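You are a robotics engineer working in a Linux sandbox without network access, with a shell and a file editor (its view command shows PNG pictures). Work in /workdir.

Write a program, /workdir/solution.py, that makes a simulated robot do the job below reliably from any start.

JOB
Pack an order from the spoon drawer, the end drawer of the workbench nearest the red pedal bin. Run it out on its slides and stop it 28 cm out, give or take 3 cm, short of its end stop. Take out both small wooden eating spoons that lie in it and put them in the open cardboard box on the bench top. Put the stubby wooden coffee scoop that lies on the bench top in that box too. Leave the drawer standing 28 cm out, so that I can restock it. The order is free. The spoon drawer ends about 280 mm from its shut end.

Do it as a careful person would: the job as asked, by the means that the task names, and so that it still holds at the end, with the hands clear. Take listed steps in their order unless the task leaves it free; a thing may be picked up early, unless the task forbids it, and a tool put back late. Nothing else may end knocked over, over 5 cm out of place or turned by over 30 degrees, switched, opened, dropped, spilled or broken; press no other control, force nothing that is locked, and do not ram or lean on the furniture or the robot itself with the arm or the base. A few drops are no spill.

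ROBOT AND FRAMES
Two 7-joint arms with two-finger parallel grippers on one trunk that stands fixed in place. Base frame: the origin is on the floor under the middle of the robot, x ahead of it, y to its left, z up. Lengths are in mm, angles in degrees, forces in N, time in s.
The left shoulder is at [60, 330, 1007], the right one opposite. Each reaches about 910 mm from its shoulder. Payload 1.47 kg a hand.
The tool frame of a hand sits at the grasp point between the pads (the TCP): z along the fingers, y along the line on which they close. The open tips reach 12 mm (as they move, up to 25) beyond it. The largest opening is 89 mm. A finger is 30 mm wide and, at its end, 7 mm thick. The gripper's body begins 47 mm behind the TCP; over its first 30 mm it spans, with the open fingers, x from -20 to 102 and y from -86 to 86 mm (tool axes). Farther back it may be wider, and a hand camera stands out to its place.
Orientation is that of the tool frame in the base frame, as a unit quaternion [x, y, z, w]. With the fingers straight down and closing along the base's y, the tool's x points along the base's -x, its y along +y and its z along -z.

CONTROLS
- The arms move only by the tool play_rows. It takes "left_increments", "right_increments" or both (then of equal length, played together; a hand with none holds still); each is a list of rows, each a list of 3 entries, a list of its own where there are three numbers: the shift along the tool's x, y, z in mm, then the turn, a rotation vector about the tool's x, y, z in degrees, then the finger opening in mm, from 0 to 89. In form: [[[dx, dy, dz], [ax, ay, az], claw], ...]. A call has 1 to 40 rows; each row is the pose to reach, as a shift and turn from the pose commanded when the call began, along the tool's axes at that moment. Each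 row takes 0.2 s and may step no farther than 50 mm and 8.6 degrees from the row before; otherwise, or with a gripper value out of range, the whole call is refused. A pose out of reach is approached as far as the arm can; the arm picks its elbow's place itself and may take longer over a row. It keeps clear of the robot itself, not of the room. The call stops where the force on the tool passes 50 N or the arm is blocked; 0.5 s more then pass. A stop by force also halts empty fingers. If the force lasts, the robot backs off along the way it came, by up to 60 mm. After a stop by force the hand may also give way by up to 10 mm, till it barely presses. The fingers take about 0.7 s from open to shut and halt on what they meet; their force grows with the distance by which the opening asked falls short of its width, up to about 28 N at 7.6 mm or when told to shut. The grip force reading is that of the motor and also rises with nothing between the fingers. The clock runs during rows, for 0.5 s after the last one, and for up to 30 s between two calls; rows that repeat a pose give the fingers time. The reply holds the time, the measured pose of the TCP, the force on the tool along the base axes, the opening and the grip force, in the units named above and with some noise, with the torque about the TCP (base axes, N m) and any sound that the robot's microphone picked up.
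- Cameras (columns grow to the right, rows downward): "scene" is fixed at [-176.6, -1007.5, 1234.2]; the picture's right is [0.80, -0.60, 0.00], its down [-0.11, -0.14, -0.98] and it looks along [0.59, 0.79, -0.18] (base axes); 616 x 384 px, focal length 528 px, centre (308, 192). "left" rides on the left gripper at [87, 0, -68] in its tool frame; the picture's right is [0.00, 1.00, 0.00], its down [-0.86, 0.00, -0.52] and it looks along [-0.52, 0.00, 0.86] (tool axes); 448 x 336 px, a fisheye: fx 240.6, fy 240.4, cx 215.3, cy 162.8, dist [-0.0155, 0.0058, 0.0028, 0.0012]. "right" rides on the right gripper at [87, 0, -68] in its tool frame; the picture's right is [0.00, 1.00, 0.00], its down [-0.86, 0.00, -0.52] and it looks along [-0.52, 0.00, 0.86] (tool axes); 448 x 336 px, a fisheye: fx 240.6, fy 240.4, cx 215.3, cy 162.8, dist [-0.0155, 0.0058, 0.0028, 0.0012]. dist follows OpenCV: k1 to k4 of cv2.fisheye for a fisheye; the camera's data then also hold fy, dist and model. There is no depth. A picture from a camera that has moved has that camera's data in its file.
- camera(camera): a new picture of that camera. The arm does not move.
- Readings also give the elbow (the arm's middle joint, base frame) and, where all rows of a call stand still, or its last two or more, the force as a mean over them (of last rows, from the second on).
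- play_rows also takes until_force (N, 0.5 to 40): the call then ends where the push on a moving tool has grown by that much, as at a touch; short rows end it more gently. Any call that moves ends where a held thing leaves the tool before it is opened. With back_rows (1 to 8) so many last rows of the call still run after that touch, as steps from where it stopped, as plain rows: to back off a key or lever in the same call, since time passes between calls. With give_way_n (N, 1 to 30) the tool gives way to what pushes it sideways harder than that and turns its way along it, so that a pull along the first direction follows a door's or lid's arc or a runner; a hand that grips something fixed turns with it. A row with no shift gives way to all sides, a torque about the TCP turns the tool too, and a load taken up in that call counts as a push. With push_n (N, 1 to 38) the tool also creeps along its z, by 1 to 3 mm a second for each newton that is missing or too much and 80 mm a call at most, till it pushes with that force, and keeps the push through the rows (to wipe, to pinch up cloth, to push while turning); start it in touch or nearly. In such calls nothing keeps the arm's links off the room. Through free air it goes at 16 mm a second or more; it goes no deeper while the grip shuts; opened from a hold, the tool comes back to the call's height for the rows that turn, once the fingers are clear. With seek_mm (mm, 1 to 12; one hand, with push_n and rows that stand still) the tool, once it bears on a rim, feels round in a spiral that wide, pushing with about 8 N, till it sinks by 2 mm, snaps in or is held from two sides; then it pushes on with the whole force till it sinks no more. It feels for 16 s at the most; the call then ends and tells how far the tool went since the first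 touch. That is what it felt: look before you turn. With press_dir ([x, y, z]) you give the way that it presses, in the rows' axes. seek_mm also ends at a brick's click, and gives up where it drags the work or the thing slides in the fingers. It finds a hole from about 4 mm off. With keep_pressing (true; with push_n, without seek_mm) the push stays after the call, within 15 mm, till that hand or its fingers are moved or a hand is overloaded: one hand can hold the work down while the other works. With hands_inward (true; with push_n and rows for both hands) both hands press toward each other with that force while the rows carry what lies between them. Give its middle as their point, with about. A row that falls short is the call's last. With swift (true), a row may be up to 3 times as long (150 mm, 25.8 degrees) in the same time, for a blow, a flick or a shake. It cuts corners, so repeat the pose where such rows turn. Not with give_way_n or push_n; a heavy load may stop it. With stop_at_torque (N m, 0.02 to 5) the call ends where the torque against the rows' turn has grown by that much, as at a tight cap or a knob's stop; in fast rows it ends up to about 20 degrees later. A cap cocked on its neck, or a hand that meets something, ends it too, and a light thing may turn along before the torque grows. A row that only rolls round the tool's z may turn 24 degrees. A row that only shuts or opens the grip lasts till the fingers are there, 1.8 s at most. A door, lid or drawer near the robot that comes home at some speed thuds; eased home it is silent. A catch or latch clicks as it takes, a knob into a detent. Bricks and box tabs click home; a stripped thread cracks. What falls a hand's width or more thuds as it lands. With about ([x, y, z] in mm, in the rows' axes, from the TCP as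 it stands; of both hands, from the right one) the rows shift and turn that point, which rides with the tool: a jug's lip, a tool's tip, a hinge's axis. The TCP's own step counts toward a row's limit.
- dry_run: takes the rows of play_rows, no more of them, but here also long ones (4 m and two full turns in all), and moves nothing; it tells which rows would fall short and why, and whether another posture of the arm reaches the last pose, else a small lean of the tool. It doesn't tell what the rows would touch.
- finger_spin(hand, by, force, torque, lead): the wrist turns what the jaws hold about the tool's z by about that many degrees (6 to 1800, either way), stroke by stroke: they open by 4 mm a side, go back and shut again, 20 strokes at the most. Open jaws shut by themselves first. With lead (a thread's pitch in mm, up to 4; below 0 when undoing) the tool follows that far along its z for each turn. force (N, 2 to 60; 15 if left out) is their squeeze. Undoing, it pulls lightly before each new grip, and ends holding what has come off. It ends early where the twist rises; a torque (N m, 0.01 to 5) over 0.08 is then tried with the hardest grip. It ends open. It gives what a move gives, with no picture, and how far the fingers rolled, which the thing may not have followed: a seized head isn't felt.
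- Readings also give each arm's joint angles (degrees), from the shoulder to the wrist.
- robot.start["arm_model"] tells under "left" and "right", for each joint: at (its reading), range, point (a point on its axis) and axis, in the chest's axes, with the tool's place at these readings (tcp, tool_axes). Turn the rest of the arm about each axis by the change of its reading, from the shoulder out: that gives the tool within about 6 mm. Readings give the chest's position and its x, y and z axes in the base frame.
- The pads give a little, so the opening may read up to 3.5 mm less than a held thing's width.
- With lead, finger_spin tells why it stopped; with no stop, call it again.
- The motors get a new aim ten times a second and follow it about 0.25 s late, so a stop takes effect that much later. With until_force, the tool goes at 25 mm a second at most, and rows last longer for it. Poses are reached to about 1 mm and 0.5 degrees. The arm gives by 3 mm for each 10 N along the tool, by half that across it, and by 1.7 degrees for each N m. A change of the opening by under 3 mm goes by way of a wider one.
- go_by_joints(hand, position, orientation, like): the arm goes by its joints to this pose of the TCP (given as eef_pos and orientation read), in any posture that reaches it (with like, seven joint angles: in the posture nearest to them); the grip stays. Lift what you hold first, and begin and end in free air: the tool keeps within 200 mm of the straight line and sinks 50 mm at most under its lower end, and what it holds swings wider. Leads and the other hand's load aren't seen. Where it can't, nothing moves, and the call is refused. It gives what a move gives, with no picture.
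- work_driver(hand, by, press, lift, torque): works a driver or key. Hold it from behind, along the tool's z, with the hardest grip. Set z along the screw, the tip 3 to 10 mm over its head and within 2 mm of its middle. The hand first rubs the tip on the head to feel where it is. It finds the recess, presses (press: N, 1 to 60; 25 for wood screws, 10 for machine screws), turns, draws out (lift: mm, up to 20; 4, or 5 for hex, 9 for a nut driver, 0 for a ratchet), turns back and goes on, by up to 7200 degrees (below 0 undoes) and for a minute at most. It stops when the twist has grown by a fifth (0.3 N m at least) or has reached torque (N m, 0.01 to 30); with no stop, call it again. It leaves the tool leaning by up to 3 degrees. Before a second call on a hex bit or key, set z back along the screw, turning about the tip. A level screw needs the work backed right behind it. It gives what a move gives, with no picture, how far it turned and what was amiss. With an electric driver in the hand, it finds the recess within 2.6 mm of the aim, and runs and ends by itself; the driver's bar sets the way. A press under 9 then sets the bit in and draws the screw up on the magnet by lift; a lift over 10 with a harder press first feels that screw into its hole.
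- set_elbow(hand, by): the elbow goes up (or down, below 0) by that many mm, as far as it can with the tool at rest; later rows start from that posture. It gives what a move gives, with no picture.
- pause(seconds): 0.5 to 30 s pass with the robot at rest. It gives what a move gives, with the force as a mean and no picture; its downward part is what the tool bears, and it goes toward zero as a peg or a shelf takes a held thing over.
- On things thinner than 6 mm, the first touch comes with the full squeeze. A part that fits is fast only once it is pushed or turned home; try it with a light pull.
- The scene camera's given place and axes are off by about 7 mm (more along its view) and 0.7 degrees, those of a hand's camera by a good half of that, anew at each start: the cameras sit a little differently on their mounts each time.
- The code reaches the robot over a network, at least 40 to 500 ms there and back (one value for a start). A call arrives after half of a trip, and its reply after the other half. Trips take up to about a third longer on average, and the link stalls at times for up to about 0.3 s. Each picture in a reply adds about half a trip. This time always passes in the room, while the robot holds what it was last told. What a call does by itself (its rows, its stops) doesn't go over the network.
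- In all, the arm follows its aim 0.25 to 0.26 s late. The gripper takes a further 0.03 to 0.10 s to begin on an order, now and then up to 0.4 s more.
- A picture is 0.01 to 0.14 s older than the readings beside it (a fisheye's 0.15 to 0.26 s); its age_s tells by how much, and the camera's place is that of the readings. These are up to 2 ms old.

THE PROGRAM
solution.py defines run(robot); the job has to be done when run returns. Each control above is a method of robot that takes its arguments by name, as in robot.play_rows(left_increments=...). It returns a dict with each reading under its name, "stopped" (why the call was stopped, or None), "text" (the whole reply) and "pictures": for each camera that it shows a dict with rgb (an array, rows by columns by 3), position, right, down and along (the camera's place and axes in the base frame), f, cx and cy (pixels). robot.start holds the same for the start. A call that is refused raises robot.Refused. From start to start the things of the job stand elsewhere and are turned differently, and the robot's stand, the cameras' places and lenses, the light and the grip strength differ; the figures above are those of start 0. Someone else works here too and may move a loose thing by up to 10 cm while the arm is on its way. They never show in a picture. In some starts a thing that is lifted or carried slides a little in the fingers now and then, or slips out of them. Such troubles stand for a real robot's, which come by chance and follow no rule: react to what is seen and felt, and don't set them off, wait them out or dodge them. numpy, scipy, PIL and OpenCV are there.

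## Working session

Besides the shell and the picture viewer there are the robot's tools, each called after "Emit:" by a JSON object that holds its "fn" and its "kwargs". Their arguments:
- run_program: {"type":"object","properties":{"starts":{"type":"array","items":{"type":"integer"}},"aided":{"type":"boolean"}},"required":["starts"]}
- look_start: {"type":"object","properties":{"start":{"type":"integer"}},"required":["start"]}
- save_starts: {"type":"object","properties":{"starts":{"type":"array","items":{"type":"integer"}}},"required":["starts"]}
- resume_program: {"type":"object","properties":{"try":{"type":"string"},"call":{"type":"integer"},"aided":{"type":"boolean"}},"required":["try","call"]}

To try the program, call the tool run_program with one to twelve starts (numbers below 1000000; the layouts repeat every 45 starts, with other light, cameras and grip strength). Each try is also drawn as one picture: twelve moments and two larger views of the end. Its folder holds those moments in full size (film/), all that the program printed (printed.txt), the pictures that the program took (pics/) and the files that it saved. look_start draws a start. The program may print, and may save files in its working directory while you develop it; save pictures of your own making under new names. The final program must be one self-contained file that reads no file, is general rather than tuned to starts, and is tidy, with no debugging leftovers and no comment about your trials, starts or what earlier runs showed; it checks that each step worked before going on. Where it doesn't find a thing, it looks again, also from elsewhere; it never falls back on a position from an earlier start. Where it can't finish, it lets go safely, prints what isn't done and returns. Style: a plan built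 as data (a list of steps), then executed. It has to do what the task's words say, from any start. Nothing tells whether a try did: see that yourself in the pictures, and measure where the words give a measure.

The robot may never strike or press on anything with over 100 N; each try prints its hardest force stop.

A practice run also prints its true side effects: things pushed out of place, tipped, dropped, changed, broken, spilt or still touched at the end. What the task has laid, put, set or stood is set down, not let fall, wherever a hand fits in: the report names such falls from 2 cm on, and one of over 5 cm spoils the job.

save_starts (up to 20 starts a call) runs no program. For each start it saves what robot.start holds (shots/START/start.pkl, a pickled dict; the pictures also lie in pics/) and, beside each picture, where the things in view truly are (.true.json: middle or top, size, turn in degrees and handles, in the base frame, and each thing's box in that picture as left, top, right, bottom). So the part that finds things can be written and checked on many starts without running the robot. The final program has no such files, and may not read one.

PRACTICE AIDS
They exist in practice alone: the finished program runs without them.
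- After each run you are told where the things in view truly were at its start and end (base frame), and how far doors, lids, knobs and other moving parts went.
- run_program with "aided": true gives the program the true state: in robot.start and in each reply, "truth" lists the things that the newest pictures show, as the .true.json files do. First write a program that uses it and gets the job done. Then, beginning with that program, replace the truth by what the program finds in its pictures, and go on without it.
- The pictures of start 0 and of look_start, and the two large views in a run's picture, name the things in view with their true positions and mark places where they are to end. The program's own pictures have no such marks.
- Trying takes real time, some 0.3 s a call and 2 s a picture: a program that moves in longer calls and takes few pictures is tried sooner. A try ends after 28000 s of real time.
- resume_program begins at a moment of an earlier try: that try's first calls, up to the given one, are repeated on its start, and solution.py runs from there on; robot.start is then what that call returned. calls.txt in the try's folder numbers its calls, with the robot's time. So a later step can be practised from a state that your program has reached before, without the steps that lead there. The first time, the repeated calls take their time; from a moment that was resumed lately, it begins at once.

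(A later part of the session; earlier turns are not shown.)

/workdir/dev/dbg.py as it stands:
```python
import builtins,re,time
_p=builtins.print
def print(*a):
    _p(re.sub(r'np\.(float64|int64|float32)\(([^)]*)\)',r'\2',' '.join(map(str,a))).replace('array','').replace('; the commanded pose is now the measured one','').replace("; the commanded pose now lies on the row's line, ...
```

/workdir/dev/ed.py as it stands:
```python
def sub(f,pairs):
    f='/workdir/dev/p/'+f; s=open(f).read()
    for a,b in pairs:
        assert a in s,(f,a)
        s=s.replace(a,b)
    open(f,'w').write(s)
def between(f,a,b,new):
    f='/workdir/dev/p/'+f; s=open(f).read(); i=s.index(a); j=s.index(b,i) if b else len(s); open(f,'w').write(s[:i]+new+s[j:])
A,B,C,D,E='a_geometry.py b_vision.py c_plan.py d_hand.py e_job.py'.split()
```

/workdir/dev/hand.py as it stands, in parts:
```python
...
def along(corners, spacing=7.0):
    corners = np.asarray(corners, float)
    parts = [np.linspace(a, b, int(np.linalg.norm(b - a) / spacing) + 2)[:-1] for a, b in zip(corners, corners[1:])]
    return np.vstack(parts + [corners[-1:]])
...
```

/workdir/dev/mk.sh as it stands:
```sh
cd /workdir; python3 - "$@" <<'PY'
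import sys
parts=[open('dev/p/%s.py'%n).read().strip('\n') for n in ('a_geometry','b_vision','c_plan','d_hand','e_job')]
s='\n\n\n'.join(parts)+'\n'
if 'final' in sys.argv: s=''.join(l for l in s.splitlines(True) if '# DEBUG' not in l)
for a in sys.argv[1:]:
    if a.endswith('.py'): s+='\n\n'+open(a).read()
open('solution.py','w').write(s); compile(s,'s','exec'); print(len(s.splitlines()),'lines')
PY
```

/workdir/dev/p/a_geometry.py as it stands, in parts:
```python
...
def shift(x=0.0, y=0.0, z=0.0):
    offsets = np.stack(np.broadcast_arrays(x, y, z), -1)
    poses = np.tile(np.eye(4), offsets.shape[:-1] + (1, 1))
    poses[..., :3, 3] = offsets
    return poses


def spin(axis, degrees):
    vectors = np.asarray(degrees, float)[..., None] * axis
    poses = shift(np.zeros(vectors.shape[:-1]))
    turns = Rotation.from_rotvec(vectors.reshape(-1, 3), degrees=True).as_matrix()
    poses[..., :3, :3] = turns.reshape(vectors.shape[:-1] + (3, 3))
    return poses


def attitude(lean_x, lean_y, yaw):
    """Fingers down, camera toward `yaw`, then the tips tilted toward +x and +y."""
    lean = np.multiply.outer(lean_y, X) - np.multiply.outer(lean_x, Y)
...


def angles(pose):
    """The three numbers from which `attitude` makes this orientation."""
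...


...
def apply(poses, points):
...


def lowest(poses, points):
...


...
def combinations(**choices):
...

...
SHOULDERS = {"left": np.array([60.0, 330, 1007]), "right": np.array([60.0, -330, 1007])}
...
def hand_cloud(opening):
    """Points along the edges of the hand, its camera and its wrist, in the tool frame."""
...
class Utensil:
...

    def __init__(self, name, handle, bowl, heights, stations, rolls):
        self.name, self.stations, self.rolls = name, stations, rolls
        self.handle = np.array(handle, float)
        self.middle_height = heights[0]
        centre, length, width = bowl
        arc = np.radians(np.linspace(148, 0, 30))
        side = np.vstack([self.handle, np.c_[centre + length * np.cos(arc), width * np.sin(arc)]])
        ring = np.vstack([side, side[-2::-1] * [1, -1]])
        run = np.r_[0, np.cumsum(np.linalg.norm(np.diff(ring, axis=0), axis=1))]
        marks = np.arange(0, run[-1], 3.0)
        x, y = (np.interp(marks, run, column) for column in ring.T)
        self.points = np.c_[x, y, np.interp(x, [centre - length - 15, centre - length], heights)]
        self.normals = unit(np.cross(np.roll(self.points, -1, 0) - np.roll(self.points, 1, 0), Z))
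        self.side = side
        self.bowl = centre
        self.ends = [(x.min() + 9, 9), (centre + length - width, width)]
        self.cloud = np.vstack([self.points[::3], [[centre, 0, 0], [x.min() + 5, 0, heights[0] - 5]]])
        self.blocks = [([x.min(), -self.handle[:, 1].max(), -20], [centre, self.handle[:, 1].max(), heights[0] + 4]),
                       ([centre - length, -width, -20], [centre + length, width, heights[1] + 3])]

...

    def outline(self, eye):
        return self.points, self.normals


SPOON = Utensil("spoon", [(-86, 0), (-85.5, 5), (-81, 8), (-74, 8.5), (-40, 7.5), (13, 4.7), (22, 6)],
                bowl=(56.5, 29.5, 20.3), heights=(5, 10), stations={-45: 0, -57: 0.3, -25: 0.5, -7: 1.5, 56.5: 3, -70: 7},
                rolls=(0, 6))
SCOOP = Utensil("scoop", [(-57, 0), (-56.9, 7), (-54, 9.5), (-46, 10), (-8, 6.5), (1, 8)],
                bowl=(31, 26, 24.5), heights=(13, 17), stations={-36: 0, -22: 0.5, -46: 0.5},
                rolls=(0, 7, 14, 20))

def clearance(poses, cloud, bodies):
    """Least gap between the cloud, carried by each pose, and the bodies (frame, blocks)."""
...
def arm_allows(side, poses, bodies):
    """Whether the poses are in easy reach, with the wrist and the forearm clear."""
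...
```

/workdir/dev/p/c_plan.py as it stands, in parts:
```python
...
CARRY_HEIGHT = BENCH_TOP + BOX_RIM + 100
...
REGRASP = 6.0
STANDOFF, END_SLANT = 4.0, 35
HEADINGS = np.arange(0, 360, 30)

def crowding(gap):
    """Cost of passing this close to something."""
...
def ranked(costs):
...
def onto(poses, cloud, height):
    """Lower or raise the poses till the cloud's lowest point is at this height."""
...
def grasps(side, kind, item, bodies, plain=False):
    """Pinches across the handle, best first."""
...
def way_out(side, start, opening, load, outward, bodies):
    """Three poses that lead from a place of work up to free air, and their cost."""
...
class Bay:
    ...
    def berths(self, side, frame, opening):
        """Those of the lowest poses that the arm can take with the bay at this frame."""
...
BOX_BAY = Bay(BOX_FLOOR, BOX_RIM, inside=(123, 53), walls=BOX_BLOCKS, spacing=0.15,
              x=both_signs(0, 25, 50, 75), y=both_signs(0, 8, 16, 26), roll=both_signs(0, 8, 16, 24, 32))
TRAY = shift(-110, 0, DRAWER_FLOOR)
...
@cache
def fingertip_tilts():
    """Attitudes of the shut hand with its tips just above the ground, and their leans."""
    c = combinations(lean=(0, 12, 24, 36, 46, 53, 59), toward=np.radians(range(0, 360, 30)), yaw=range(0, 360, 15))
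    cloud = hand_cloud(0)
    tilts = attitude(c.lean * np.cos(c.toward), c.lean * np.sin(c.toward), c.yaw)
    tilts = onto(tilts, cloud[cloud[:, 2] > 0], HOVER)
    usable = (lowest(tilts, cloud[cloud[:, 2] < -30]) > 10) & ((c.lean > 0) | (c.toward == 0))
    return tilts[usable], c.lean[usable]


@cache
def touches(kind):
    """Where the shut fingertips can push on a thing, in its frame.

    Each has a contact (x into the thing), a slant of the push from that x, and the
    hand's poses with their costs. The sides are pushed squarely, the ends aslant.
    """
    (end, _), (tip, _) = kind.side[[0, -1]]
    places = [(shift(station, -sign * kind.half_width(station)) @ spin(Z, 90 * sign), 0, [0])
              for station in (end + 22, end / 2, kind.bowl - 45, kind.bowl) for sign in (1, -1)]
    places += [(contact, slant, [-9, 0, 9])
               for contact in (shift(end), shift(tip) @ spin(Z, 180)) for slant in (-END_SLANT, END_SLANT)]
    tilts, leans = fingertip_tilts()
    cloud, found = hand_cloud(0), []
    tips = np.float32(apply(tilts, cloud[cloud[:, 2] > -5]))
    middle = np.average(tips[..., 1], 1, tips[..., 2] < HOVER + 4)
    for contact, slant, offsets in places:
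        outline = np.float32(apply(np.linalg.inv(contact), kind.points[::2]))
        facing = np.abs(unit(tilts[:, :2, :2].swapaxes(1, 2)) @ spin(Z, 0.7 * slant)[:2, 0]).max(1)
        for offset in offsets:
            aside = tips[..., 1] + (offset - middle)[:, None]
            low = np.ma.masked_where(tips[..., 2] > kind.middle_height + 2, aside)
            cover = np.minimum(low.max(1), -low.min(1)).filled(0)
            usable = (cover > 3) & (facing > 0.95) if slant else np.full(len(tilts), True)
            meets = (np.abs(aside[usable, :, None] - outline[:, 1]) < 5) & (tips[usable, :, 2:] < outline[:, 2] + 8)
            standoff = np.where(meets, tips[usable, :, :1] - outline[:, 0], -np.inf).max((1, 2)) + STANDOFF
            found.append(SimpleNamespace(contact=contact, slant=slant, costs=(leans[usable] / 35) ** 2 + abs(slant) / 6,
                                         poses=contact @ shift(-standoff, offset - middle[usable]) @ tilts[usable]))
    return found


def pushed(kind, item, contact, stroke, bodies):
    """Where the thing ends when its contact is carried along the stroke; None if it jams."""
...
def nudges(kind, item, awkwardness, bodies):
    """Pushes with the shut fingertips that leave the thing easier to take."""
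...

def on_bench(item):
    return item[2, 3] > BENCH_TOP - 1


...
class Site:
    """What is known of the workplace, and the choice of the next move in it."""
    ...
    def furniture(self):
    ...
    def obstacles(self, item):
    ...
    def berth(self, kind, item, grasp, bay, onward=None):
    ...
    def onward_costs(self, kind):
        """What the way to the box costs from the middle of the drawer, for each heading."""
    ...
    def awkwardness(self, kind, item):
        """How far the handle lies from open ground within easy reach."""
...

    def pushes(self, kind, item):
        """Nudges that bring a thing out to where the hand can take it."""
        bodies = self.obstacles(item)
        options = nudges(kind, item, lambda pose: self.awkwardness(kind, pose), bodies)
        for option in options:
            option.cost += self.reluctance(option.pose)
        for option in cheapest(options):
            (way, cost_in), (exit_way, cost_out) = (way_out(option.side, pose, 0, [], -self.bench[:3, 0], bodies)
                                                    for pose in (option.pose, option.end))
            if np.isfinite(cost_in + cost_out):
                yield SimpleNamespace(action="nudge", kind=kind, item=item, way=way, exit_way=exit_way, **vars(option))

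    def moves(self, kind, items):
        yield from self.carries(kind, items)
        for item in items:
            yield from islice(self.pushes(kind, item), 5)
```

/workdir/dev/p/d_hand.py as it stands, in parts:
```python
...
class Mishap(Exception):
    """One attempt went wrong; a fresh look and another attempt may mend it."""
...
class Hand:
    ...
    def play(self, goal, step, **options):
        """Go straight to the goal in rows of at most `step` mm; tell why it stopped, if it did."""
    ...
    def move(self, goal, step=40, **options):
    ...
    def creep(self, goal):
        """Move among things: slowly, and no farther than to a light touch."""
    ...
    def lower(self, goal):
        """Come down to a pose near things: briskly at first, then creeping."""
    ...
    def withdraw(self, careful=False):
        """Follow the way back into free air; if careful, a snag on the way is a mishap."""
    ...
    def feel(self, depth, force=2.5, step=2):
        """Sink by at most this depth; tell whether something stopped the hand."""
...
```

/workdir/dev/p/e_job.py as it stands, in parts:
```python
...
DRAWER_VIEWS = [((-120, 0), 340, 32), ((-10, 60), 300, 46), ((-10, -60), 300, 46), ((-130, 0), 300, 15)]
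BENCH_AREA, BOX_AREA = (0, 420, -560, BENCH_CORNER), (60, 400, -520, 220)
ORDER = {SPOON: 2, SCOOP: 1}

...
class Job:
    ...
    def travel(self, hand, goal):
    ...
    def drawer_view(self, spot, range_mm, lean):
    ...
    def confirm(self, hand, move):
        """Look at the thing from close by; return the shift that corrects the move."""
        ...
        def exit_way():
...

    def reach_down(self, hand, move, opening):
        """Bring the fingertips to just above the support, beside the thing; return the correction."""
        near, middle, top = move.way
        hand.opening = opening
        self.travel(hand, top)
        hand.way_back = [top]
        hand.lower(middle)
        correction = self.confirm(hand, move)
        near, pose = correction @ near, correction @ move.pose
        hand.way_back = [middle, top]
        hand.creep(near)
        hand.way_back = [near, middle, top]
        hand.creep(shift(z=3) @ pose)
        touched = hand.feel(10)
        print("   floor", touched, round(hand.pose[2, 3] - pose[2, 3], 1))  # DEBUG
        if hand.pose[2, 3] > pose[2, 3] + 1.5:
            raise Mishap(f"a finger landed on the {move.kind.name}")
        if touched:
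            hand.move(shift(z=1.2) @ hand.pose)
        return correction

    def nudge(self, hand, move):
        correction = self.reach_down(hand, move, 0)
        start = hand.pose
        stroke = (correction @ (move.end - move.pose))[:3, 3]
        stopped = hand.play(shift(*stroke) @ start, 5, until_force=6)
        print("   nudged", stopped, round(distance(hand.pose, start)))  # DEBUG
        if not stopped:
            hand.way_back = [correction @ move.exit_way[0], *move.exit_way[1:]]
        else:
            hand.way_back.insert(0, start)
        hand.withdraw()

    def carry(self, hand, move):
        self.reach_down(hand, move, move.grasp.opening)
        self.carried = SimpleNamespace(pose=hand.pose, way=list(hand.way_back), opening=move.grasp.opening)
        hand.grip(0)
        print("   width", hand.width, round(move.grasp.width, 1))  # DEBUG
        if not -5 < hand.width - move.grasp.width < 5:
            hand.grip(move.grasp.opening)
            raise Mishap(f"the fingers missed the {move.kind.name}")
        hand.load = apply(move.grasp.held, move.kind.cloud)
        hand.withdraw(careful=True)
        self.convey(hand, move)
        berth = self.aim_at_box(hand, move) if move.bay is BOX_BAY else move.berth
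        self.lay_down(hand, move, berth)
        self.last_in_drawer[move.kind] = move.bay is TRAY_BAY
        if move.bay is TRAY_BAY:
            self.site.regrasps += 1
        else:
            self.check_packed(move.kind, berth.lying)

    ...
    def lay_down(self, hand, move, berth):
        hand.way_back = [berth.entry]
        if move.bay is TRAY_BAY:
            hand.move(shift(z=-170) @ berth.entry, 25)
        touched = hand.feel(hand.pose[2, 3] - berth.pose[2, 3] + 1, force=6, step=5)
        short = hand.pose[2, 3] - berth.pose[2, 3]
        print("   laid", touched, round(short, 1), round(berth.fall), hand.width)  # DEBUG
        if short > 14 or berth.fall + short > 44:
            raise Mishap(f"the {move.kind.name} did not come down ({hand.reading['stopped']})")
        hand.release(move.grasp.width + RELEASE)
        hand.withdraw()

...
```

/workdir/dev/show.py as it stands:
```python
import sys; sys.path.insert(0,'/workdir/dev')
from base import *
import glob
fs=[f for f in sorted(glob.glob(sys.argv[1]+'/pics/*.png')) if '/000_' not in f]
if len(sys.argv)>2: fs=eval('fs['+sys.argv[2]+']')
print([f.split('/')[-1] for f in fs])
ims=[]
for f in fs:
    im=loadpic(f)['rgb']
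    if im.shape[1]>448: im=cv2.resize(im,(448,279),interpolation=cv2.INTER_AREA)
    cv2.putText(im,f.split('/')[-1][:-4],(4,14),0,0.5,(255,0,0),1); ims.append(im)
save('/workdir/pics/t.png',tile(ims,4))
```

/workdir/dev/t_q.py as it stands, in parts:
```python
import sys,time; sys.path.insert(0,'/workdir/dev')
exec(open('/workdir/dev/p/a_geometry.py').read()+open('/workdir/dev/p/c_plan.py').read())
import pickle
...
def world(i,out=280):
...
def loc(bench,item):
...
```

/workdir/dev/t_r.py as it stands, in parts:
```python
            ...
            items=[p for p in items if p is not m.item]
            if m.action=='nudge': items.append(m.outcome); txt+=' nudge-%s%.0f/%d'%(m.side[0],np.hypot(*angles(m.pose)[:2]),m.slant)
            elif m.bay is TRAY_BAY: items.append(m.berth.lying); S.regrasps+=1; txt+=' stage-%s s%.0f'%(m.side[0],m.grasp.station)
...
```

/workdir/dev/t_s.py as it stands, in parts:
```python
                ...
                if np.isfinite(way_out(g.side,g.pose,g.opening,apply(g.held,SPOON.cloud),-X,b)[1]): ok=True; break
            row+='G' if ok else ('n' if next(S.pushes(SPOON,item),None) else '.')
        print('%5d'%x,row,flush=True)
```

View /workdir/pics/t.png

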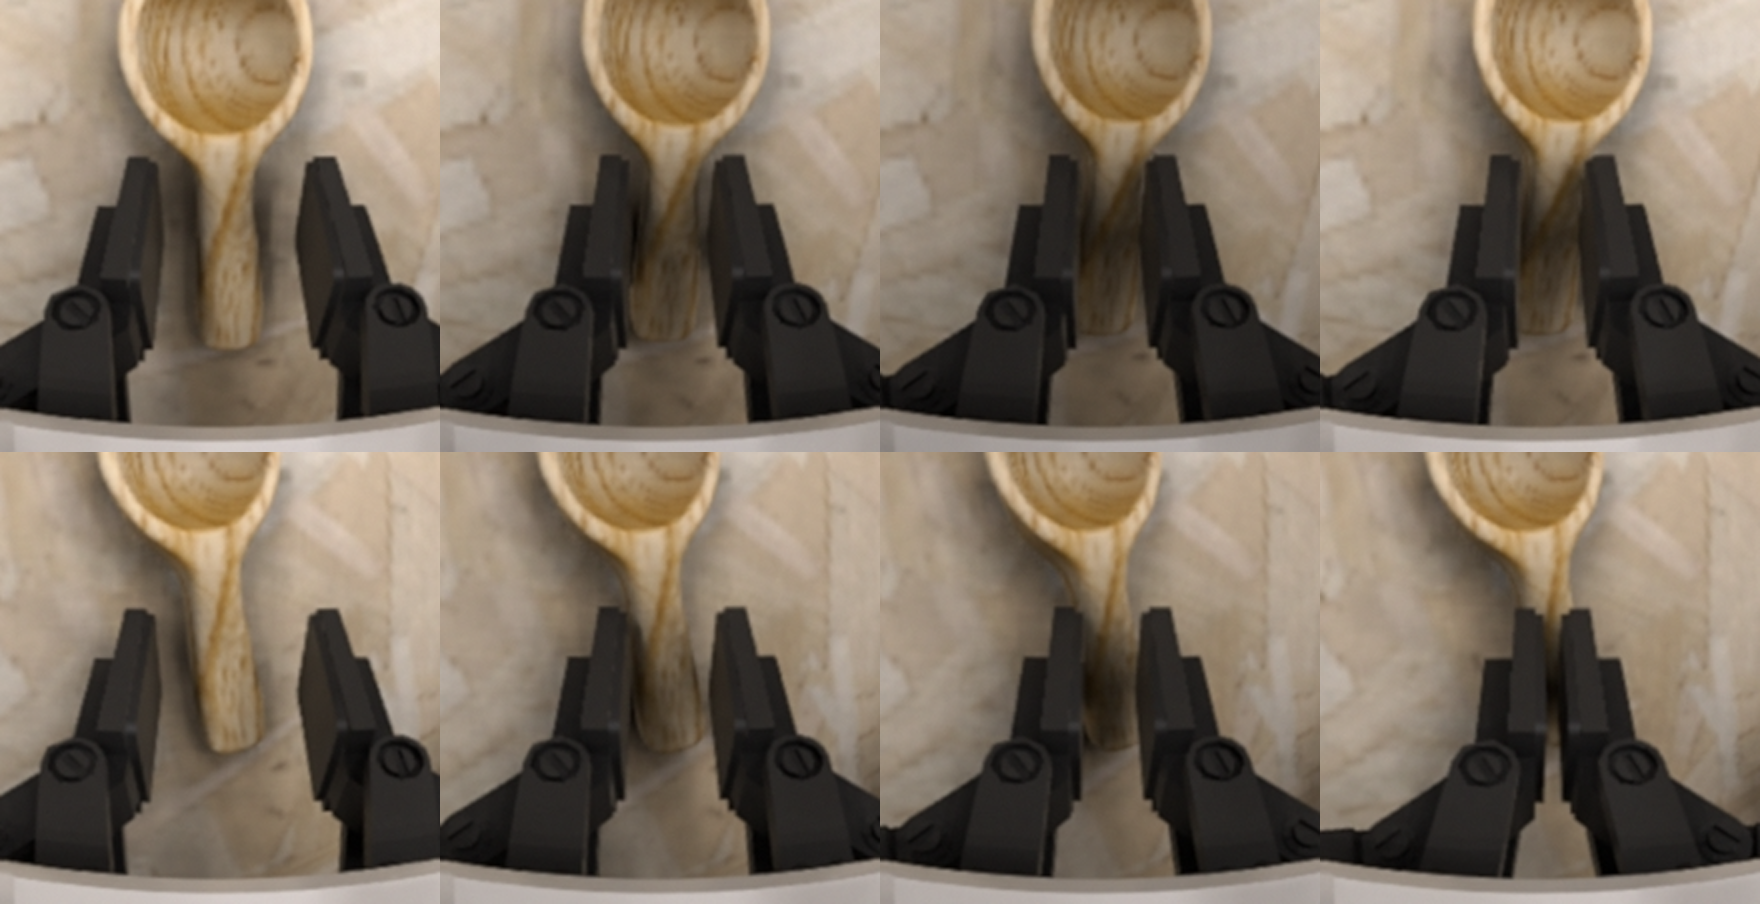

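```bash
cd /workdir; python3 - <<'E'
exec(open('/workdir/dev/ed.py').read())
sub(A,[("stations={-36: 0, -22: 0.5, -46: 0.5},\n                rolls=(0, 7, 14, 20))","stations={-38: 0, -46: 0.5, -31: 1},\n                rolls=(0, 5, 10), press=3.5)"),
("rolls=(0, 6))","rolls=(0, 6), press=6)"),
("heights, stations, rolls):\n        self.name, self.stations, self.rolls = name, stations, rolls","heights, stations, rolls, press):\n        self.name, self.stations, self.rolls, self.press = name, stations, rolls, press"),
("np.interp(x, [centre - length - 15, centre - length], heights)","np.interp(x, [x.min(), centre - length - 15, centre - length], heights)"),
("heights=(5, 10)","heights=(5, 5, 10)"),("heights=(13, 17)","heights=(7, 14, 17)"),
("self.middle_height = heights[0]","self.middle_height = heights[1]"),
("[x.min() + 5, 0, heights[0] - 5]","[x.min() + 5, 0, 0]"),
("heights[0] + 4]),","heights[1] + 4]),"),("heights[1] + 3])]","heights[2] + 3])]")])
sub(E,[("force=6, step=5)\n        short","force=move.kind.press, step=5)\n        short"),
("if short > 14 or berth.fall + short > 44:","if short > 14 + 9 * len(self.site.packed) or berth.fall + short > 44:")])
E
cat > dev/t_w.py <<'E'
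import sys
src=open('/workdir/dev/t_q.py').read().split("if __name__")[0]; exec(src)
for i in (34,35,39):
    bench,drawer,box,spoons,scoop=world(i,304); S=Site(); S.bench=bench; S.box=box; S.out=304
    print(i,'bench',bench[:2,3],[loc(bench,s) for s in spoons])
    S.in_drawer=[(SPOON,p) for p in spoons]
    for item in spoons:
        b=S.obstacles(item); print(' ',loc(bench,item),'awk',round(S.awkwardness(SPOON,item)))
        for side in SHOULDERS:
            g=grasps(side,SPOON,item,b); print('   grasps',side,len(g),[(x.station,round(x.cost),np.isfinite(way_out(side,x.pose,x.opening,apply(x.held,SPOON.cloud),-X,b)[1])) for x in g[:3]])
        for t in touches(SPOON):
            d=(item@t.contact@spin(Z,t.slant))[:3,0]; P=item@t.poses
            gaps=clearance(P,hand_cloud(0),b); al=arm_allows('left',P,b)|arm_allows('right',P,b)
            outs=[pushed(SPOON,item,t.contact,l*d,b) for l in (25,45,65)]
            if gaps.max()>0: print('   touch',t.contact[:2,3].round(),t.slant,d[:2].round(1),'gap %.0f'%gaps.max(),'reach-gap %.0f'%(gaps[al].max() if al.any() else -99),[None if o is None else round(S.awkwardness(SPOON,item)-S.awkwardness(SPOON,o)) for o in outs])
E
python3 dev/t_w.py | sed 's/np.float64//g;s/np.True_/T/g;s/np.False_/F/g'
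```

```text
34 bench [670.  48.] ['(45 59 -98)', '(55 -71 179)']
  (45 59 -98) awk 114
   grasps left 0 []
   grasps right 0 []
   touch [-64.  -8.] 0 [ 1.  -0.1] gap 19 reach-gap 19 [-13, -24, -35]
   touch [-43.  -8.] 0 [ 1.  -0.1] gap 21 reach-gap 21 [-17, -30, -54]
   touch [12. -5.] 0 [ 1.  -0.1] gap 29 reach-gap 29 [-20, -36, -51]
   touch [12.  5.] 0 [-1.   0.1] gap 1 reach-gap 1 [20, 36, 52]
   touch [ 56. -20.] 0 [ 1.  -0.1] gap 34 reach-gap 34 [-8, -11, -11]
   touch [86.  0.] -35 [0.7 0.7] gap 2 reach-gap 2 [-18, -10, -4]
   touch [86.  0.] 35 [-0.5  0.9] gap 2 reach-gap 2 [-16, -42, -62]
  (55 -71 179) awk 129
   grasps left 25 [((56.5), 5, T), ((56.5), 5, T), ((56.5), 6, T)]
   grasps right 25 [((56.5), 5, T), ((56.5), 5, T), ((56.5), 6, T)]
   touch [12. -5.] 0 [-0. -1.] gap 8 reach-gap 8 [-7, -41, -76]
   touch [12.  5.] 0 [0. 1.] gap 14 reach-gap 14 [-1, 2, None]
   touch [ 56. -20.] 0 [-0. -1.] gap 8 reach-gap 8 [-2, -2, -8]
   touch [56. 20.] 0 [0. 1.] gap 33 reach-gap 33 [-2, -2, 1]
   touch [86.  0.] -35 [ 0.8 -0.6] gap 50 reach-gap 50 [-58, None, None]
   touch [86.  0.] -35 [ 0.8 -0.6] gap 48 reach-gap 48 [-58, None, None]
   touch [86.  0.] -35 [ 0.8 -0.6] gap 40 reach-gap 40 [-58, None, None]
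   touch [86.  0.] 35 [0.8 0.6] gap 37 reach-gap 37 [-52, None, None]
   touch [86.  0.] 35 [0.8 0.6] gap 47 reach-gap 47 [-52, None, None]
   touch [86.  0.] 35 [0.8 0.6] gap 45 reach-gap 45 [-52, None, None]
35 bench [670.  -2.] ['(64 20 93)', '(44 -142 8)']
  (64 20 93) awk 115
   grasps left 0 []
   grasps right 0 []
   touch [-64.   8.] 0 [1.  0.1] gap 14 reach-gap 14 [-16, -29, None]
   touch [-43.   8.] 0 [1.  0.1] gap 14 reach-gap 14 [-21, -37, None]
   touch [12.  5.] 0 [1.  0.1] gap 18 reach-gap 18 [-21, -36, None]
   touch [56. 20.] 0 [1.  0.1] gap 25 reach-gap 25 [-3, -3, None]
   touch [-86.   0.] 35 [-0.6  0.8] gap 1 reach-gap 1 [10, 19, 28]
   touch [86.  0.] -35 [-0.5 -0.8] gap 6 reach-gap 6 [0, -1, -4]
   touch [86.  0.] -35 [-0.5 -0.8] gap 1 reach-gap 1 [0, -1, -4]
   touch [86.  0.] 35 [ 0.6 -0.8] gap 2 reach-gap 2 [0, 3, 5]
  (44 -142 8) awk 158
   grasps left 0 []
   grasps right 0 []
   touch [-64.   8.] 0 [ 0.1 -1. ] gap 32 reach-gap 32 [None, None, None]
   touch [-43.   8.] 0 [ 0.1 -1. ] gap 29 reach-gap 28 [None, None, None]
   touch [12.  5.] 0 [ 0.1 -1. ] gap 10 reach-gap 10 [None, None, None]
   touch [-86.   0.] -35 [ 0.9 -0.5] gap 3 reach-gap 3 [-22, None, None]
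   touch [-86.   0.] -35 [ 0.9 -0.5] gap 7 reach-gap 7 [-22, None, None]
   touch [-86.   0.] 35 [0.7 0.7] gap 1 reach-gap 1 [36, None, None]
   touch [-86.   0.] 35 [0.7 0.7] gap 3 reach-gap 3 [36, None, None]
39 bench [570.  -2.] ['(7 148 -10)', '(-121 -38 -38)']
  (7 148 -10) awk 143
   grasps left 0 []
   grasps right 0 []
   touch [-64.  -8.] 0 [0.2 1. ] gap 25 reach-gap 25 [None, None, None]
   touch [-43.  -8.] 0 [0.2 1. ] gap 27 reach-gap 27 [None, None, None]
   touch [12. -5.] 0 [0.2 1. ] gap 25 reach-gap 25 [None, None, None]
   touch [ 56. -20.] 0 [0.2 1. ] gap 8 reach-gap 8 [None, None, None]
  (-121 -38 -38) awk 8
   grasps left 180 [((-45.0), 0, T), ((-45.0), 0, T), ((-45.0), 0, T)]
   grasps right 284 [((-45.0), 0, T), ((-45.0), 0, T), ((-45.0), 0, T)]
   touch [-64.  -8.] 0 [0.6 0.8] gap 37 reach-gap 37 [7, 8, 8]
   touch [-64.   8.] 0 [-0.6 -0.8] gap 54 reach-gap 54 [-8, -15, -24]
   touch [-43.  -8.] 0 [0.6 0.8] gap 50 reach-gap 50 [7, 8, 8]
   touch [-43.   8.] 0 [-0.6 -0.8] gap 60 reach-gap 60 [-9, -18, -29]
   touch [12. -5.] 0 [0.6 0.8] gap 66 reach-gap 66 [5, 7, 8]
   touch [12.  5.] 0 [-0.6 -0.8] gap 66 reach-gap 66 [-7, -15, -35]
   touch [ 56. -20.] 0 [0.6 0.8] gap 50 reach-gap 50 [-1, 1, 2]
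   touch [56. 20.] 0 [-0.6 -0.8] gap 54 reach-gap 54 [-1, 0, 3]
   touch [-86.   0.] -35 [ 0.3 -1. ] gap 19 reach-gap 19 [4, 6, 7]
   touch [-86.   0.] -35 [ 0.3 -1. ] gap 23 reach-gap 23 [4, 6, 7]
   touch [-86.   0.] -35 [ 0.3 -1. ] gap 30 reach-gap 30 [4, 6, 7]
   touch [-86.   0.] 35 [ 1.  -0.1] gap 18 reach-gap 18 [8, 8, 8]
   touch [-86.   0.] 35 [ 1.  -0.1] gap 23 reach-gap 23 [8, 8, 8]
   touch [-86.   0.] 35 [ 1.  -0.1] gap 27 reach-gap 27 [8, 8, 8]
   touch [86.  0.] -35 [-0.3  1. ] gap 34 reach-gap 34 [-11, -21, -39]
   touch [86.  0.] -35 [-0.3  1. ] gap 44 reach-gap 44 [-11, -21, -39]
   touch [86.  0.] -35 [-0.3  1. ] gap 43 reach-gap 43 [-11, -21, -39]
   touch [86.  0.] 35 [-1.   0.1] gap 50 reach-gap 50 [-9, -19, -38]
   touch [86.  0.] 35 [-1.   0.1] gap 45 reach-gap 45 [-9, -19, -38]
   touch [86.  0.] 35 [-1.   0.1] gap 40 reach-gap 40 [-9, -19, -38]
```

```bash
cd /workdir; grep -n camera runs/027_start47/calls.txt | head -9; cat > dev/e13.py <<'E'
def run(robot):
    job=Job(robot); S=job.site; h=job.left; job.worker=h; h.mount_error=np.zeros(6)
    S.bench=shift(620,-52,880); S.out=279
    def spoons():
        v=job.drawer_view(*DRAWER_VIEWS[1]); r=robot.camera(camera='left')
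        out=[shift(*t['centre'][:2],698)@spin(Z,t['yaw']) for t in r['truth'] if 'eating' in t['name']]
        print([(np.round((np.linalg.inv(S.bench)@p)[:2,3]),round(np.degrees(np.arctan2(p[1,0],p[0,0])))) for p in out]); return sorted(out,key=lambda p:p[0,3])
    cloud=hand_cloud(0)
    for k,(lean,yaw,force,mode,d) in enumerate([(45,0,3,'pos',(-60,0)),(45,180,3,'push',(0,40)),(20,0,2,'push',(-30,-30)),(45,90,3,'push',(-30,30))]):
        item=spoons()[0]
        pts=[(item@shift(s))[:3,3] for s in (-65,56)]; p=pts[k%2] if k else min(pts,key=lambda p:p[0])
        T=attitude(lean,0,yaw); c=apply(T,cloud); low=c[c[:,2]<c[:,2].min()+1.5].mean(0)
        pose=shift(*(p-low+Z*16))@T
        h.opening=0
        top=shift(-120,0,CARRY_HEIGHT-pose[2,3])@pose; mid=shift(-120,0,80)@pose
        try:
            job.travel(h,top); h.way_back=[top]; h.lower(mid); h.way_back=[mid,top]; h.creep(shift(-20,0,10)@pose); h.creep(pose)
            t=h.feel(16,force=force); print(k,'touch',t,round(h.pose[2,3]-pose[2,3]+16,1),h.reading['left_ft_force'])
            goal=shift(*d)@h.pose
            o={} if mode=='pos' else dict(push_n=force,press_dir=(h.pose[:3,:3].T@-Z).tolist())
            s=h.play(goal,6,**o); print('  ',s,h.reading['left_ft_force'],(h.pose-goal)[:3,3].round(1))
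            h.move(shift(z=15)@h.pose)
        except Mishap as m: print(m)
        h.withdraw()
    spoons()
E
sh dev/mk.sh dev/dbg.py dev/e13.py
```

```text
5:5 12.2 s camera
8:8 18.6 s camera
11:11 24.4 s camera
14:14 30.1 s camera
17:17 38.3 s camera
22:22 47.7 s camera
34:34 80.0 s camera
37:37 82.9 s camera
40:40 87.2 s camera
1431 lines
```

Emit:
{"fn": "resume_program", "kwargs": {"try": "027_start47", "call": 34, "aided": true}}

```text
start 47: the program ran to its end; ended at 228 s after 52 calls; force stops 0; side effects: none; picture: runs/030_start47/film.png
truly, at the start (base frame, mm): spoon drawer middle [816.0, -52.0, 723.0], slid to 0.0 (shut 0.0, open 330.0); order box middle [731.0, -299.0, 925.0], turned -86.0 degrees; finished coffee scoop middle [784.0, 44.0, 890.0], turned -171.0 degrees
truly, at the end (base frame, mm): spoon drawer middle [569.0, -52.0, 723.0], slid to 247.1 (shut 0.0, open 330.0); finished eating spoon middle [691.0, 68.0, 704.0], turned -18.0 degrees; order box middle [734.0, -300.0, 925.0], turned -87.0 degrees; finished eating spoon middle [627.0, -115.0, 704.0], turned 113.0 degrees; finished coffee scoop middle [784.0, 44.0, 890.0], turned -171.0 degrees
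truly, parts that move: spoon drawer slides from 0 (shut) to 330 (open) mm: 0 at the start, 0 to 279.8 on the way, 247.1 at the end; scoop drawer slides from 0 (shut) to 330 (open) mm: 0 at the start, 0 to 0 on the way, 0 at the end
[(([ 39., 120.]), -18), (([ 16., -48.]), 131)]
0 touch True 7.8 [0.4, -0.2, 1.1]
 None [-0.6, 0.1, 0.7] [ 1.2 0.7 -1.9]
[(([ 38., 120.]), -18), (([-26., -63.]), 113)]
the left hand did not arrive (stopped in row 7 (left hand): TOUCH)
[(([ 70., 120.]), -18), (([ 7., -63.]), 113)]
the left hand did not arrive (stopped in row 5 (left hand): TOUCH)
[(([ 70., 120.]), -18), (([ 7., -63.]), 113)]
the left hand did not arrive (stopped in row 4 (left hand): TOUCH)
[(([ 71., 120.]), -18), (([ 7., -63.]), 113)]
```

```bash
cd /workdir; python3 dev/show.py runs/030_start47 "-10:-6"; cat runs/030_start47/calls.txt | sed -n '33,52p' | tr '\n' ';'
```

```text
['050_left.png', '051_left.png', '071_left.png', '072_left.png']
33 79.6 s play_rows;34 80.0 s camera;35 80.7 s dry_run;36 83.2 s play_rows;37 83.6 s camera;38 84.3 s camera;39 85.0 s dry_run;40 88.2 s play_rows;41 92.2 s play_rows;42 95.0 s play_rows;43 101.3 s play_rows;44 103.7 s play_rows;45 106.1 s play_rows;46 110.6 s play_rows;47 112.2 s play_rows;48 117.5 s play_rows;49 122.7 s play_rows;50 123.2 s dry_run;51 126.4 s play_rows;52 126.9 s camera;
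```

View /workdir/pics/t.png

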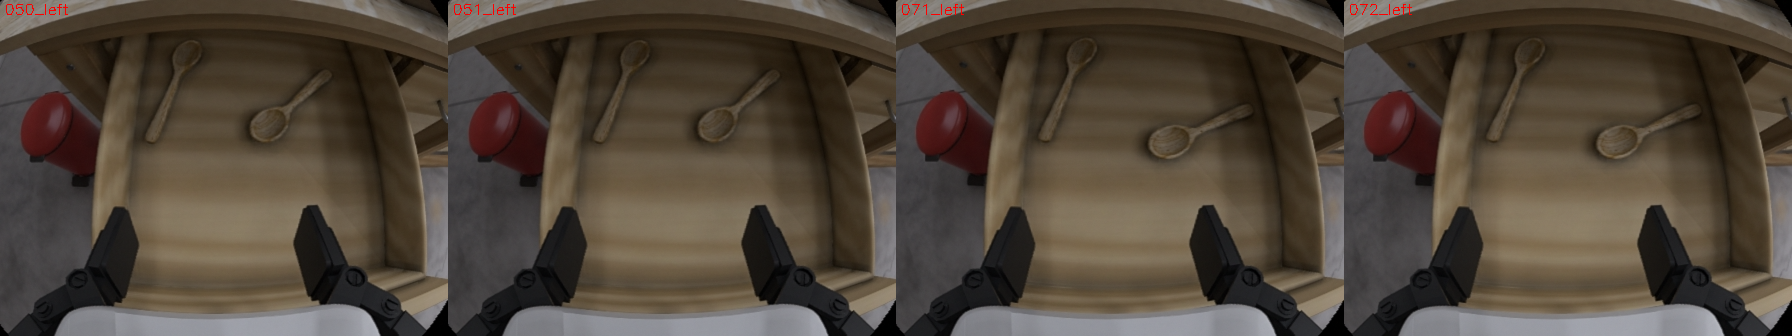

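```bash
cd /workdir; cp -r dev/p dev/p_nudge; python3 - <<'E'
exec(open('/workdir/dev/ed.py').read())
between(C,"@cache\ndef fingertip_tilts","def on_bench",'''@cache
def fingertip_tilts():
    """Attitudes of the shut hand with the lowest spot of its tips at the origin, and their leans."""
    c = combinations(lean=(12, 24, 36, 46, 53, 59, 64), toward=np.radians(range(0, 360, 20)), yaw=range(0, 360, 15))
    cloud = hand_cloud(0)
    tilts = onto(attitude(c.lean * np.cos(c.toward), c.lean * np.sin(c.toward), c.yaw), cloud[cloud[:, 2] > 0], 0)
    x, y, z = np.moveaxis(apply(tilts, cloud[cloud[:, 2] > 0]), -1, 0)
    tilts = shift(-np.average(x, 1, z < 1), -np.average(y, 1, z < 1)) @ tilts
    usable = lowest(tilts, cloud[cloud[:, 2] < -30]) > 5
    return tilts[usable], c.lean[usable]


def strokes(kind, item, awkwardness, bodies):
    """The shifts of a thing that help most and meet nothing, with their gains."""
    c = combinations(heading=HEADINGS, length=(30, 55, 80))
    shifts = shift(*(c.length * spin(Z, c.heading)[:, :3, 0].T))
    on_the_way = np.stack([share * shifts + (1 - share) * np.eye(4) for share in (0.25, 0.5, 0.75, 1)]) @ item
    free = clearance(on_the_way, kind.cloud, bodies).min(0) > min(clearance(item, kind.cloud, bodies), 3) - 1
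    gains = np.array([awkwardness(item) - awkwardness(outcome) for outcome in shifts @ item]) - c.length / 10
    return [(shifts[i], gains[i]) for i in ranked(np.where(free & (gains > 0), -gains, np.inf))[:8]]


def drags(kind, item, awkwardness, bodies):
    """Ways to slide a thing under the shut fingertips to where it is easier to take."""
    (tilts, leans), cloud, options = fingertip_tilts(), hand_cloud(0), []
    helpful = strokes(kind, item, awkwardness, bodies)
    for station, reluctance in kind.press_points.items():
        poses = shift(*(item @ [station, 0, kind.top(station), 1])[:3]) @ tilts
        for side in SHOULDERS:
            usable = arm_allows(side, poses, bodies)
            costs = crowding(clearance(poses[usable], cloud, bodies)) + (leans[usable] / 35) ** 2 + reluctance
            starts, costs = poses[usable][ranked(costs)[:150]], costs[ranked(costs)[:150]]
            for stroke, gain in helpful if len(starts) else ():
                ends = stroke @ starts
                gaps = clearance(np.stack([(starts + ends) / 2, ends]), cloud, bodies).min(0)
                totals = np.where(arm_allows(side, ends, bodies), costs + crowding(gaps) - gain / 3, np.inf)
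                options += [SimpleNamespace(side=side, pose=starts[i], end=ends[i], outcome=stroke @ item, cost=totals[i],
                                            station=station)  # DEBUG
                            for i in ranked(totals)[:3]]
    return options


''')
sub(C,[("STANDOFF, END_SLANT = 4.0, 35\n",""),
('''    def pushes(self, kind, item):
        """Nudges that bring a thing out to where the hand can take it."""''','''    def drags(self, kind, item):
        """Drags that bring a thing out to where the hand can take it."""'''),
("options = nudges(kind","options = drags(kind"),('action="nudge"','action="drag"'),("self.pushes(kind, item)","self.drags(kind, item)")])
sub(A,[("rolls, press):\n        self.name, self.stations, self.rolls, self.press = name, stations, rolls, press","rolls, press, press_points):\n        self.name, self.stations, self.rolls, self.press = name, stations, rolls, press\n        self.press_points = press_points"),
("        self.middle_height = heights[1]\n",""),
("    def outline(self, eye):","    def top(self, station):\n        return self.points[np.abs(self.points[:, 0] - station).argmin(), 2] + 4\n\n    def outline(self, eye):"),
("press=6)","press=6, press_points={-70: 0.5, -45: 0, -20: 1, 5: 2, 25: 2, 56.5: 2})"),
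("press=3.5)","press=3.5, press_points={-44: 0, -25: 0, -4: 0.5, 31: 3})")])
between(E,"    def reach_down","    def carry",'''    def reach_down(self, hand, move, opening):
        """Bring the fingertips to just above their place of work; return the correction made on the way."""
        near, middle, top = move.way
        hand.opening = opening
        self.travel(hand, top)
        hand.way_back = [top]
        hand.lower(middle)
        correction = self.confirm(hand, move)
        hand.way_back = [middle, top]
        hand.creep(correction @ near)
        hand.way_back = [correction @ near, middle, top]
        hand.creep(shift(z=3) @ correction @ move.pose)
        return correction

    def drag(self, hand, move):
        """Rest the fingertips lightly on the thing and slide it along."""
        correction = self.reach_down(hand, move, 0)
        if not hand.feel(lowest(hand.pose, hand_cloud(0)) - move.item[2, 3] - 1, force=2):
            raise Mishap(f"the fingertips missed the {move.kind.name}")
        start = hand.pose
        print("   touch", round(lowest(start, hand_cloud(0)) - move.item[2, 3], 1), hand.reading[hand.side + "_ft_force"])  # DEBUG
        hand.way_back.insert(0, shift(z=5) @ start)
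        goal = shift(*(correction @ (move.end - move.pose))[:3, 3]) @ start
        stopped = hand.play(goal, 8, push_n=PRESS, press_dir=(-start[2, :3]).tolist())
        print("   dragged", stopped, np.round((hand.pose - goal)[:3, 3], 1), hand.reading[hand.side + "_ft_force"])  # DEBUG
        if not stopped:
            hand.way_back = [correction @ move.end, correction @ move.exit_way[0], *move.exit_way[1:]]
            hand.way_back[0] = shift(z=3) @ hand.way_back[0]
        hand.withdraw()

''')
sub(E,[('''        self.reach_down(hand, move, move.grasp.opening)
''','''        self.reach_down(hand, move, move.grasp.opening)
        touched = hand.feel(10)
        print("   floor", touched, round(hand.pose[2, 3] - move.pose[2, 3], 1))  # DEBUG
        if hand.pose[2, 3] > move.pose[2, 3] + 1.5:
            raise Mishap(f"a finger landed on the {move.kind.name}")
        if touched:
            hand.move(shift(z=1.2) @ hand.pose)
'''),("ORDER = {","PRESS = 2\nORDER = {")])
s=open('/workdir/dev/t_r.py').read().replace("'nudge'","'drag'").replace("' nudge-%s%.0f/%d'%(m.side[0],np.hypot(*angles(m.pose)[:2]),m.slant)","' drag-%s%.0f/%d'%(m.side[0],np.hypot(*angles(m.pose)[:2]),m.station)"); open('/workdir/dev/t_r.py','w').write(s)
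s=open('/workdir/dev/t_s.py').read().replace("S.pushes","S.drags"); open('/workdir/dev/t_s.py','w').write(s)
E
(python3 dev/t_r.py "[34,35,39,2]" &  python3 dev/t_r.py "[3,5,1,0]"; wait)
```

```text
3  stage-l s-45 l s-57 c2 f8 | drag-r46/-45 l s-57 c7 f7 | l s-38 c6 f9 | t10
5  r s-57 c4 f6 | drag-l12/-45 r s-57 c5 f8 | r s-46 c6 f9 | t8
1  r s-57 c9 f19 | drag-r46/-45 stage-l s-45 r s-45 c2 f6 | r s-38 c3 f5 | t12
0  l s-45 c41 f29 | stage-l s-45 l s-45 c42 f29 | stage-l s-38 r s-38 c7 f17 | t13
34  drag-l46/56 drag-l46/-45 drag-l12/-45 PULL drag-l53/-45 drag-l24/-45 drag-l12/-45 STUCK['(-135 -71 179)', '(-80 34 -98)'] stage-l s-46 r s-46 c7 f17 | t48
35  drag-r46/-45 stage-l s-45 r s-57 c3 f8 | PULL STUCK['(64 20 93)'] l s-38 c9 f17 | t18
39  r s-57 c2 f8 | drag-l46/-20 l s-57 c5 f6 | l s-31 c7 f5 | t6
2  stage-r s56 r s-45 c2 f6 | drag-l24/-45 r s-57 c8 f7 | stage-l s-38 r s-38 c2 f10 | t11
```

```bash
cd /workdir; cat > dev/t_w.py <<'E'
import sys
src=open('/workdir/dev/t_q.py').read().split("if __name__")[0]; exec(src)
for i in (34,0,8,19,20,21,23,27,42,44,35):
    bench,drawer,box,spoons,scoop=world(i,304); S=Site(); S.bench=bench; S.box=box; S.out=304
    print(i,'bench',bench[:2,3],'box',box[:2,3].round(),round(np.degrees(np.arctan2(box[1,0],box[0,0]))%180),[len(BOX_BAY.berths(s,box,30.)) for s in SHOULDERS],[round(float(BOX_BAY.berths(s,box,30.)[:,2,3].min(initial=999))) for s in SHOULDERS],S.onward_costs(SPOON).round())
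item=spoons[0]; b=S.obstacles(item); t,l=fingertip_tilts()
for st in SPOON.press_points:
    P=shift(*(item@[st,0,SPOON.top(st),1])[:3])@t; g=clearance(P,hand_cloud(0),b); al=arm_allows('left',P,b)|arm_allows('right',P,b); k=g.argmax()
    print(st,g.max(),l[k],angles(P[k]).round(),g[al].max() if al.any() else None)
E
python3 dev/t_w.py
```

```text
34 bench [670.  48.] box [ 844. -111.] 97 [91, 2511] [78, 48] [106. 106. 106. 106. 106. 106. 106. 106. 106. 106. 106. 106.]
0 bench [620.  48.] box [814.   5.] 91 [2492, 2167] [42, 44] [47. 47. 47. 47. 47. 47. 49. 47. 47. 47. 81. 81.]
8 bench [620.  48.] box [814.  10.] 82 [2340, 2343] [45, 44] [ 42. 106. 106. 106.  42.  42.  43.  42.  42.  42.  42.  42.]
19 bench [670.  -2.] box [814.   0.] 81 [2103, 2632] [53, 39] [106. 106.  73.  42.  42.  42.  43.  42.  42.  42.  42.  42.]
20 bench [670.  48.] box [810.  -0.] 84 [2389, 2825] [44, 39] [42. 71. 54. 42. 42. 42. 43. 42. 42. 42. 42. 42.]
21 bench [670. -52.] box [812. -88.] 118 [1189, 4523] [44, 39] [61. 57. 47. 47. 47. 47. 49. 47. 47. 47. 47. 47.]
23 bench [670.  48.] box [ 830. -184.] 84 [0, 5572] [999, 36] [35. 55. 44. 33. 33. 36. 43. 36. 33. 33. 33. 33.]
27 bench [620.  -2.] box [793. -75.] 100 [1871, 6207] [44, 33] [35. 47. 46. 43. 33. 36. 43. 36. 33. 33. 33. 33.]
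42 bench [620.  -2.] box [794. -89.] 107 [1670, 6352] [41, 38] [42. 47. 47. 46. 42. 42. 43. 42. 42. 42. 42. 42.]
44 bench [620. -52.] box [ 824. -210.] 102 [2, 6260] [88, 38] [35. 55. 51. 33. 33. 36. 43. 36. 33. 33. 33. 33.]
35 bench [670.  -2.] box [830. -50.] 0 [1356, 4158] [41, 37] [11.  8.  8.  8.  8. 28. 34. 28. 26.  8.  8.  8.]
-70 6.463531494140625 64 [ 49. -41. -75.] 4.459320068359375
-45 6.947715759277344 64 [49. 41. 75.] 4.798980712890625
-20 6.947715759277344 64 [49. 41. 75.] 4.882987976074219
5 6.947715759277344 64 [49. 41. 75.] 5.3902587890625
25 6.180755615234375 64 [49. 41. 75.] 4.650489807128906
56.5 5.797569274902344 53 [  53.    0. -120.] 5.797569274902344
```

```bash
cd /workdir; cat > dev/t_w.py <<'E'
import sys
src=open('/workdir/dev/t_q.py').read().split("if __name__")[0]; exec(src.replace("exec(open('/workdir/dev/p/a_geometry.py').read()+open('/workdir/dev/p/c_plan.py').read())","exec(open('/workdir/dev/p/a_geometry.py').read()+open('/workdir/dev/p/c_plan.py').read().replace('falls < 42','falls < 60'))"))
def best(S,bench):
    b=(999,99)
    for yaw in (0,90,180,270):
        item=bench@TRAY@spin(Z,yaw)
        for side in SHOULDERS:
            seen=set()
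            for g in grasps(side,SPOON,item,S.furniture(),plain=True):
                k=tuple(g.held.round(1).ravel())
                if k in seen or g.cost>9: continue
                seen.add(k); r=S.berth(SPOON,item,g,BOX_BAY)
                if np.isfinite(r.cost): b=min(b,(r.cost+g.cost,r.fall))
    return round(b[1])
for i in eval(sys.argv[1]):
    bench,drawer,box,spoons,scoop=world(i); t=''
    for d in (0,20,35,50,70,100):
        S=Site(); S.bench=bench; S.box=shift(-d)@box; S.out=280; t+=' %d'%best(S,bench)
    print(i,'room',round(box[0,3]-bench[0,3]),t,flush=True)
E
(python3 dev/t_w.py "[34,0,8,19,20]" & python3 dev/t_w.py "[21,23,27,42,44]"; wait)
```

```text
34 room 174  57 34 25 23 20 6
21 room 142  30 19 15 8 6 6
0 room 194  30 23 21 14 6 6
23 room 160  23 21 8 6 6 6
8 room 194  28 23 14 8 6 6
27 room 173  23 21 14 6 6 6
19 room 144  28 21 14 6 6 6
42 room 174  28 19 14 6 6 6
20 room 140  28 21 14 6 6 6
44 room 204  25 23 23 19 6 6
```

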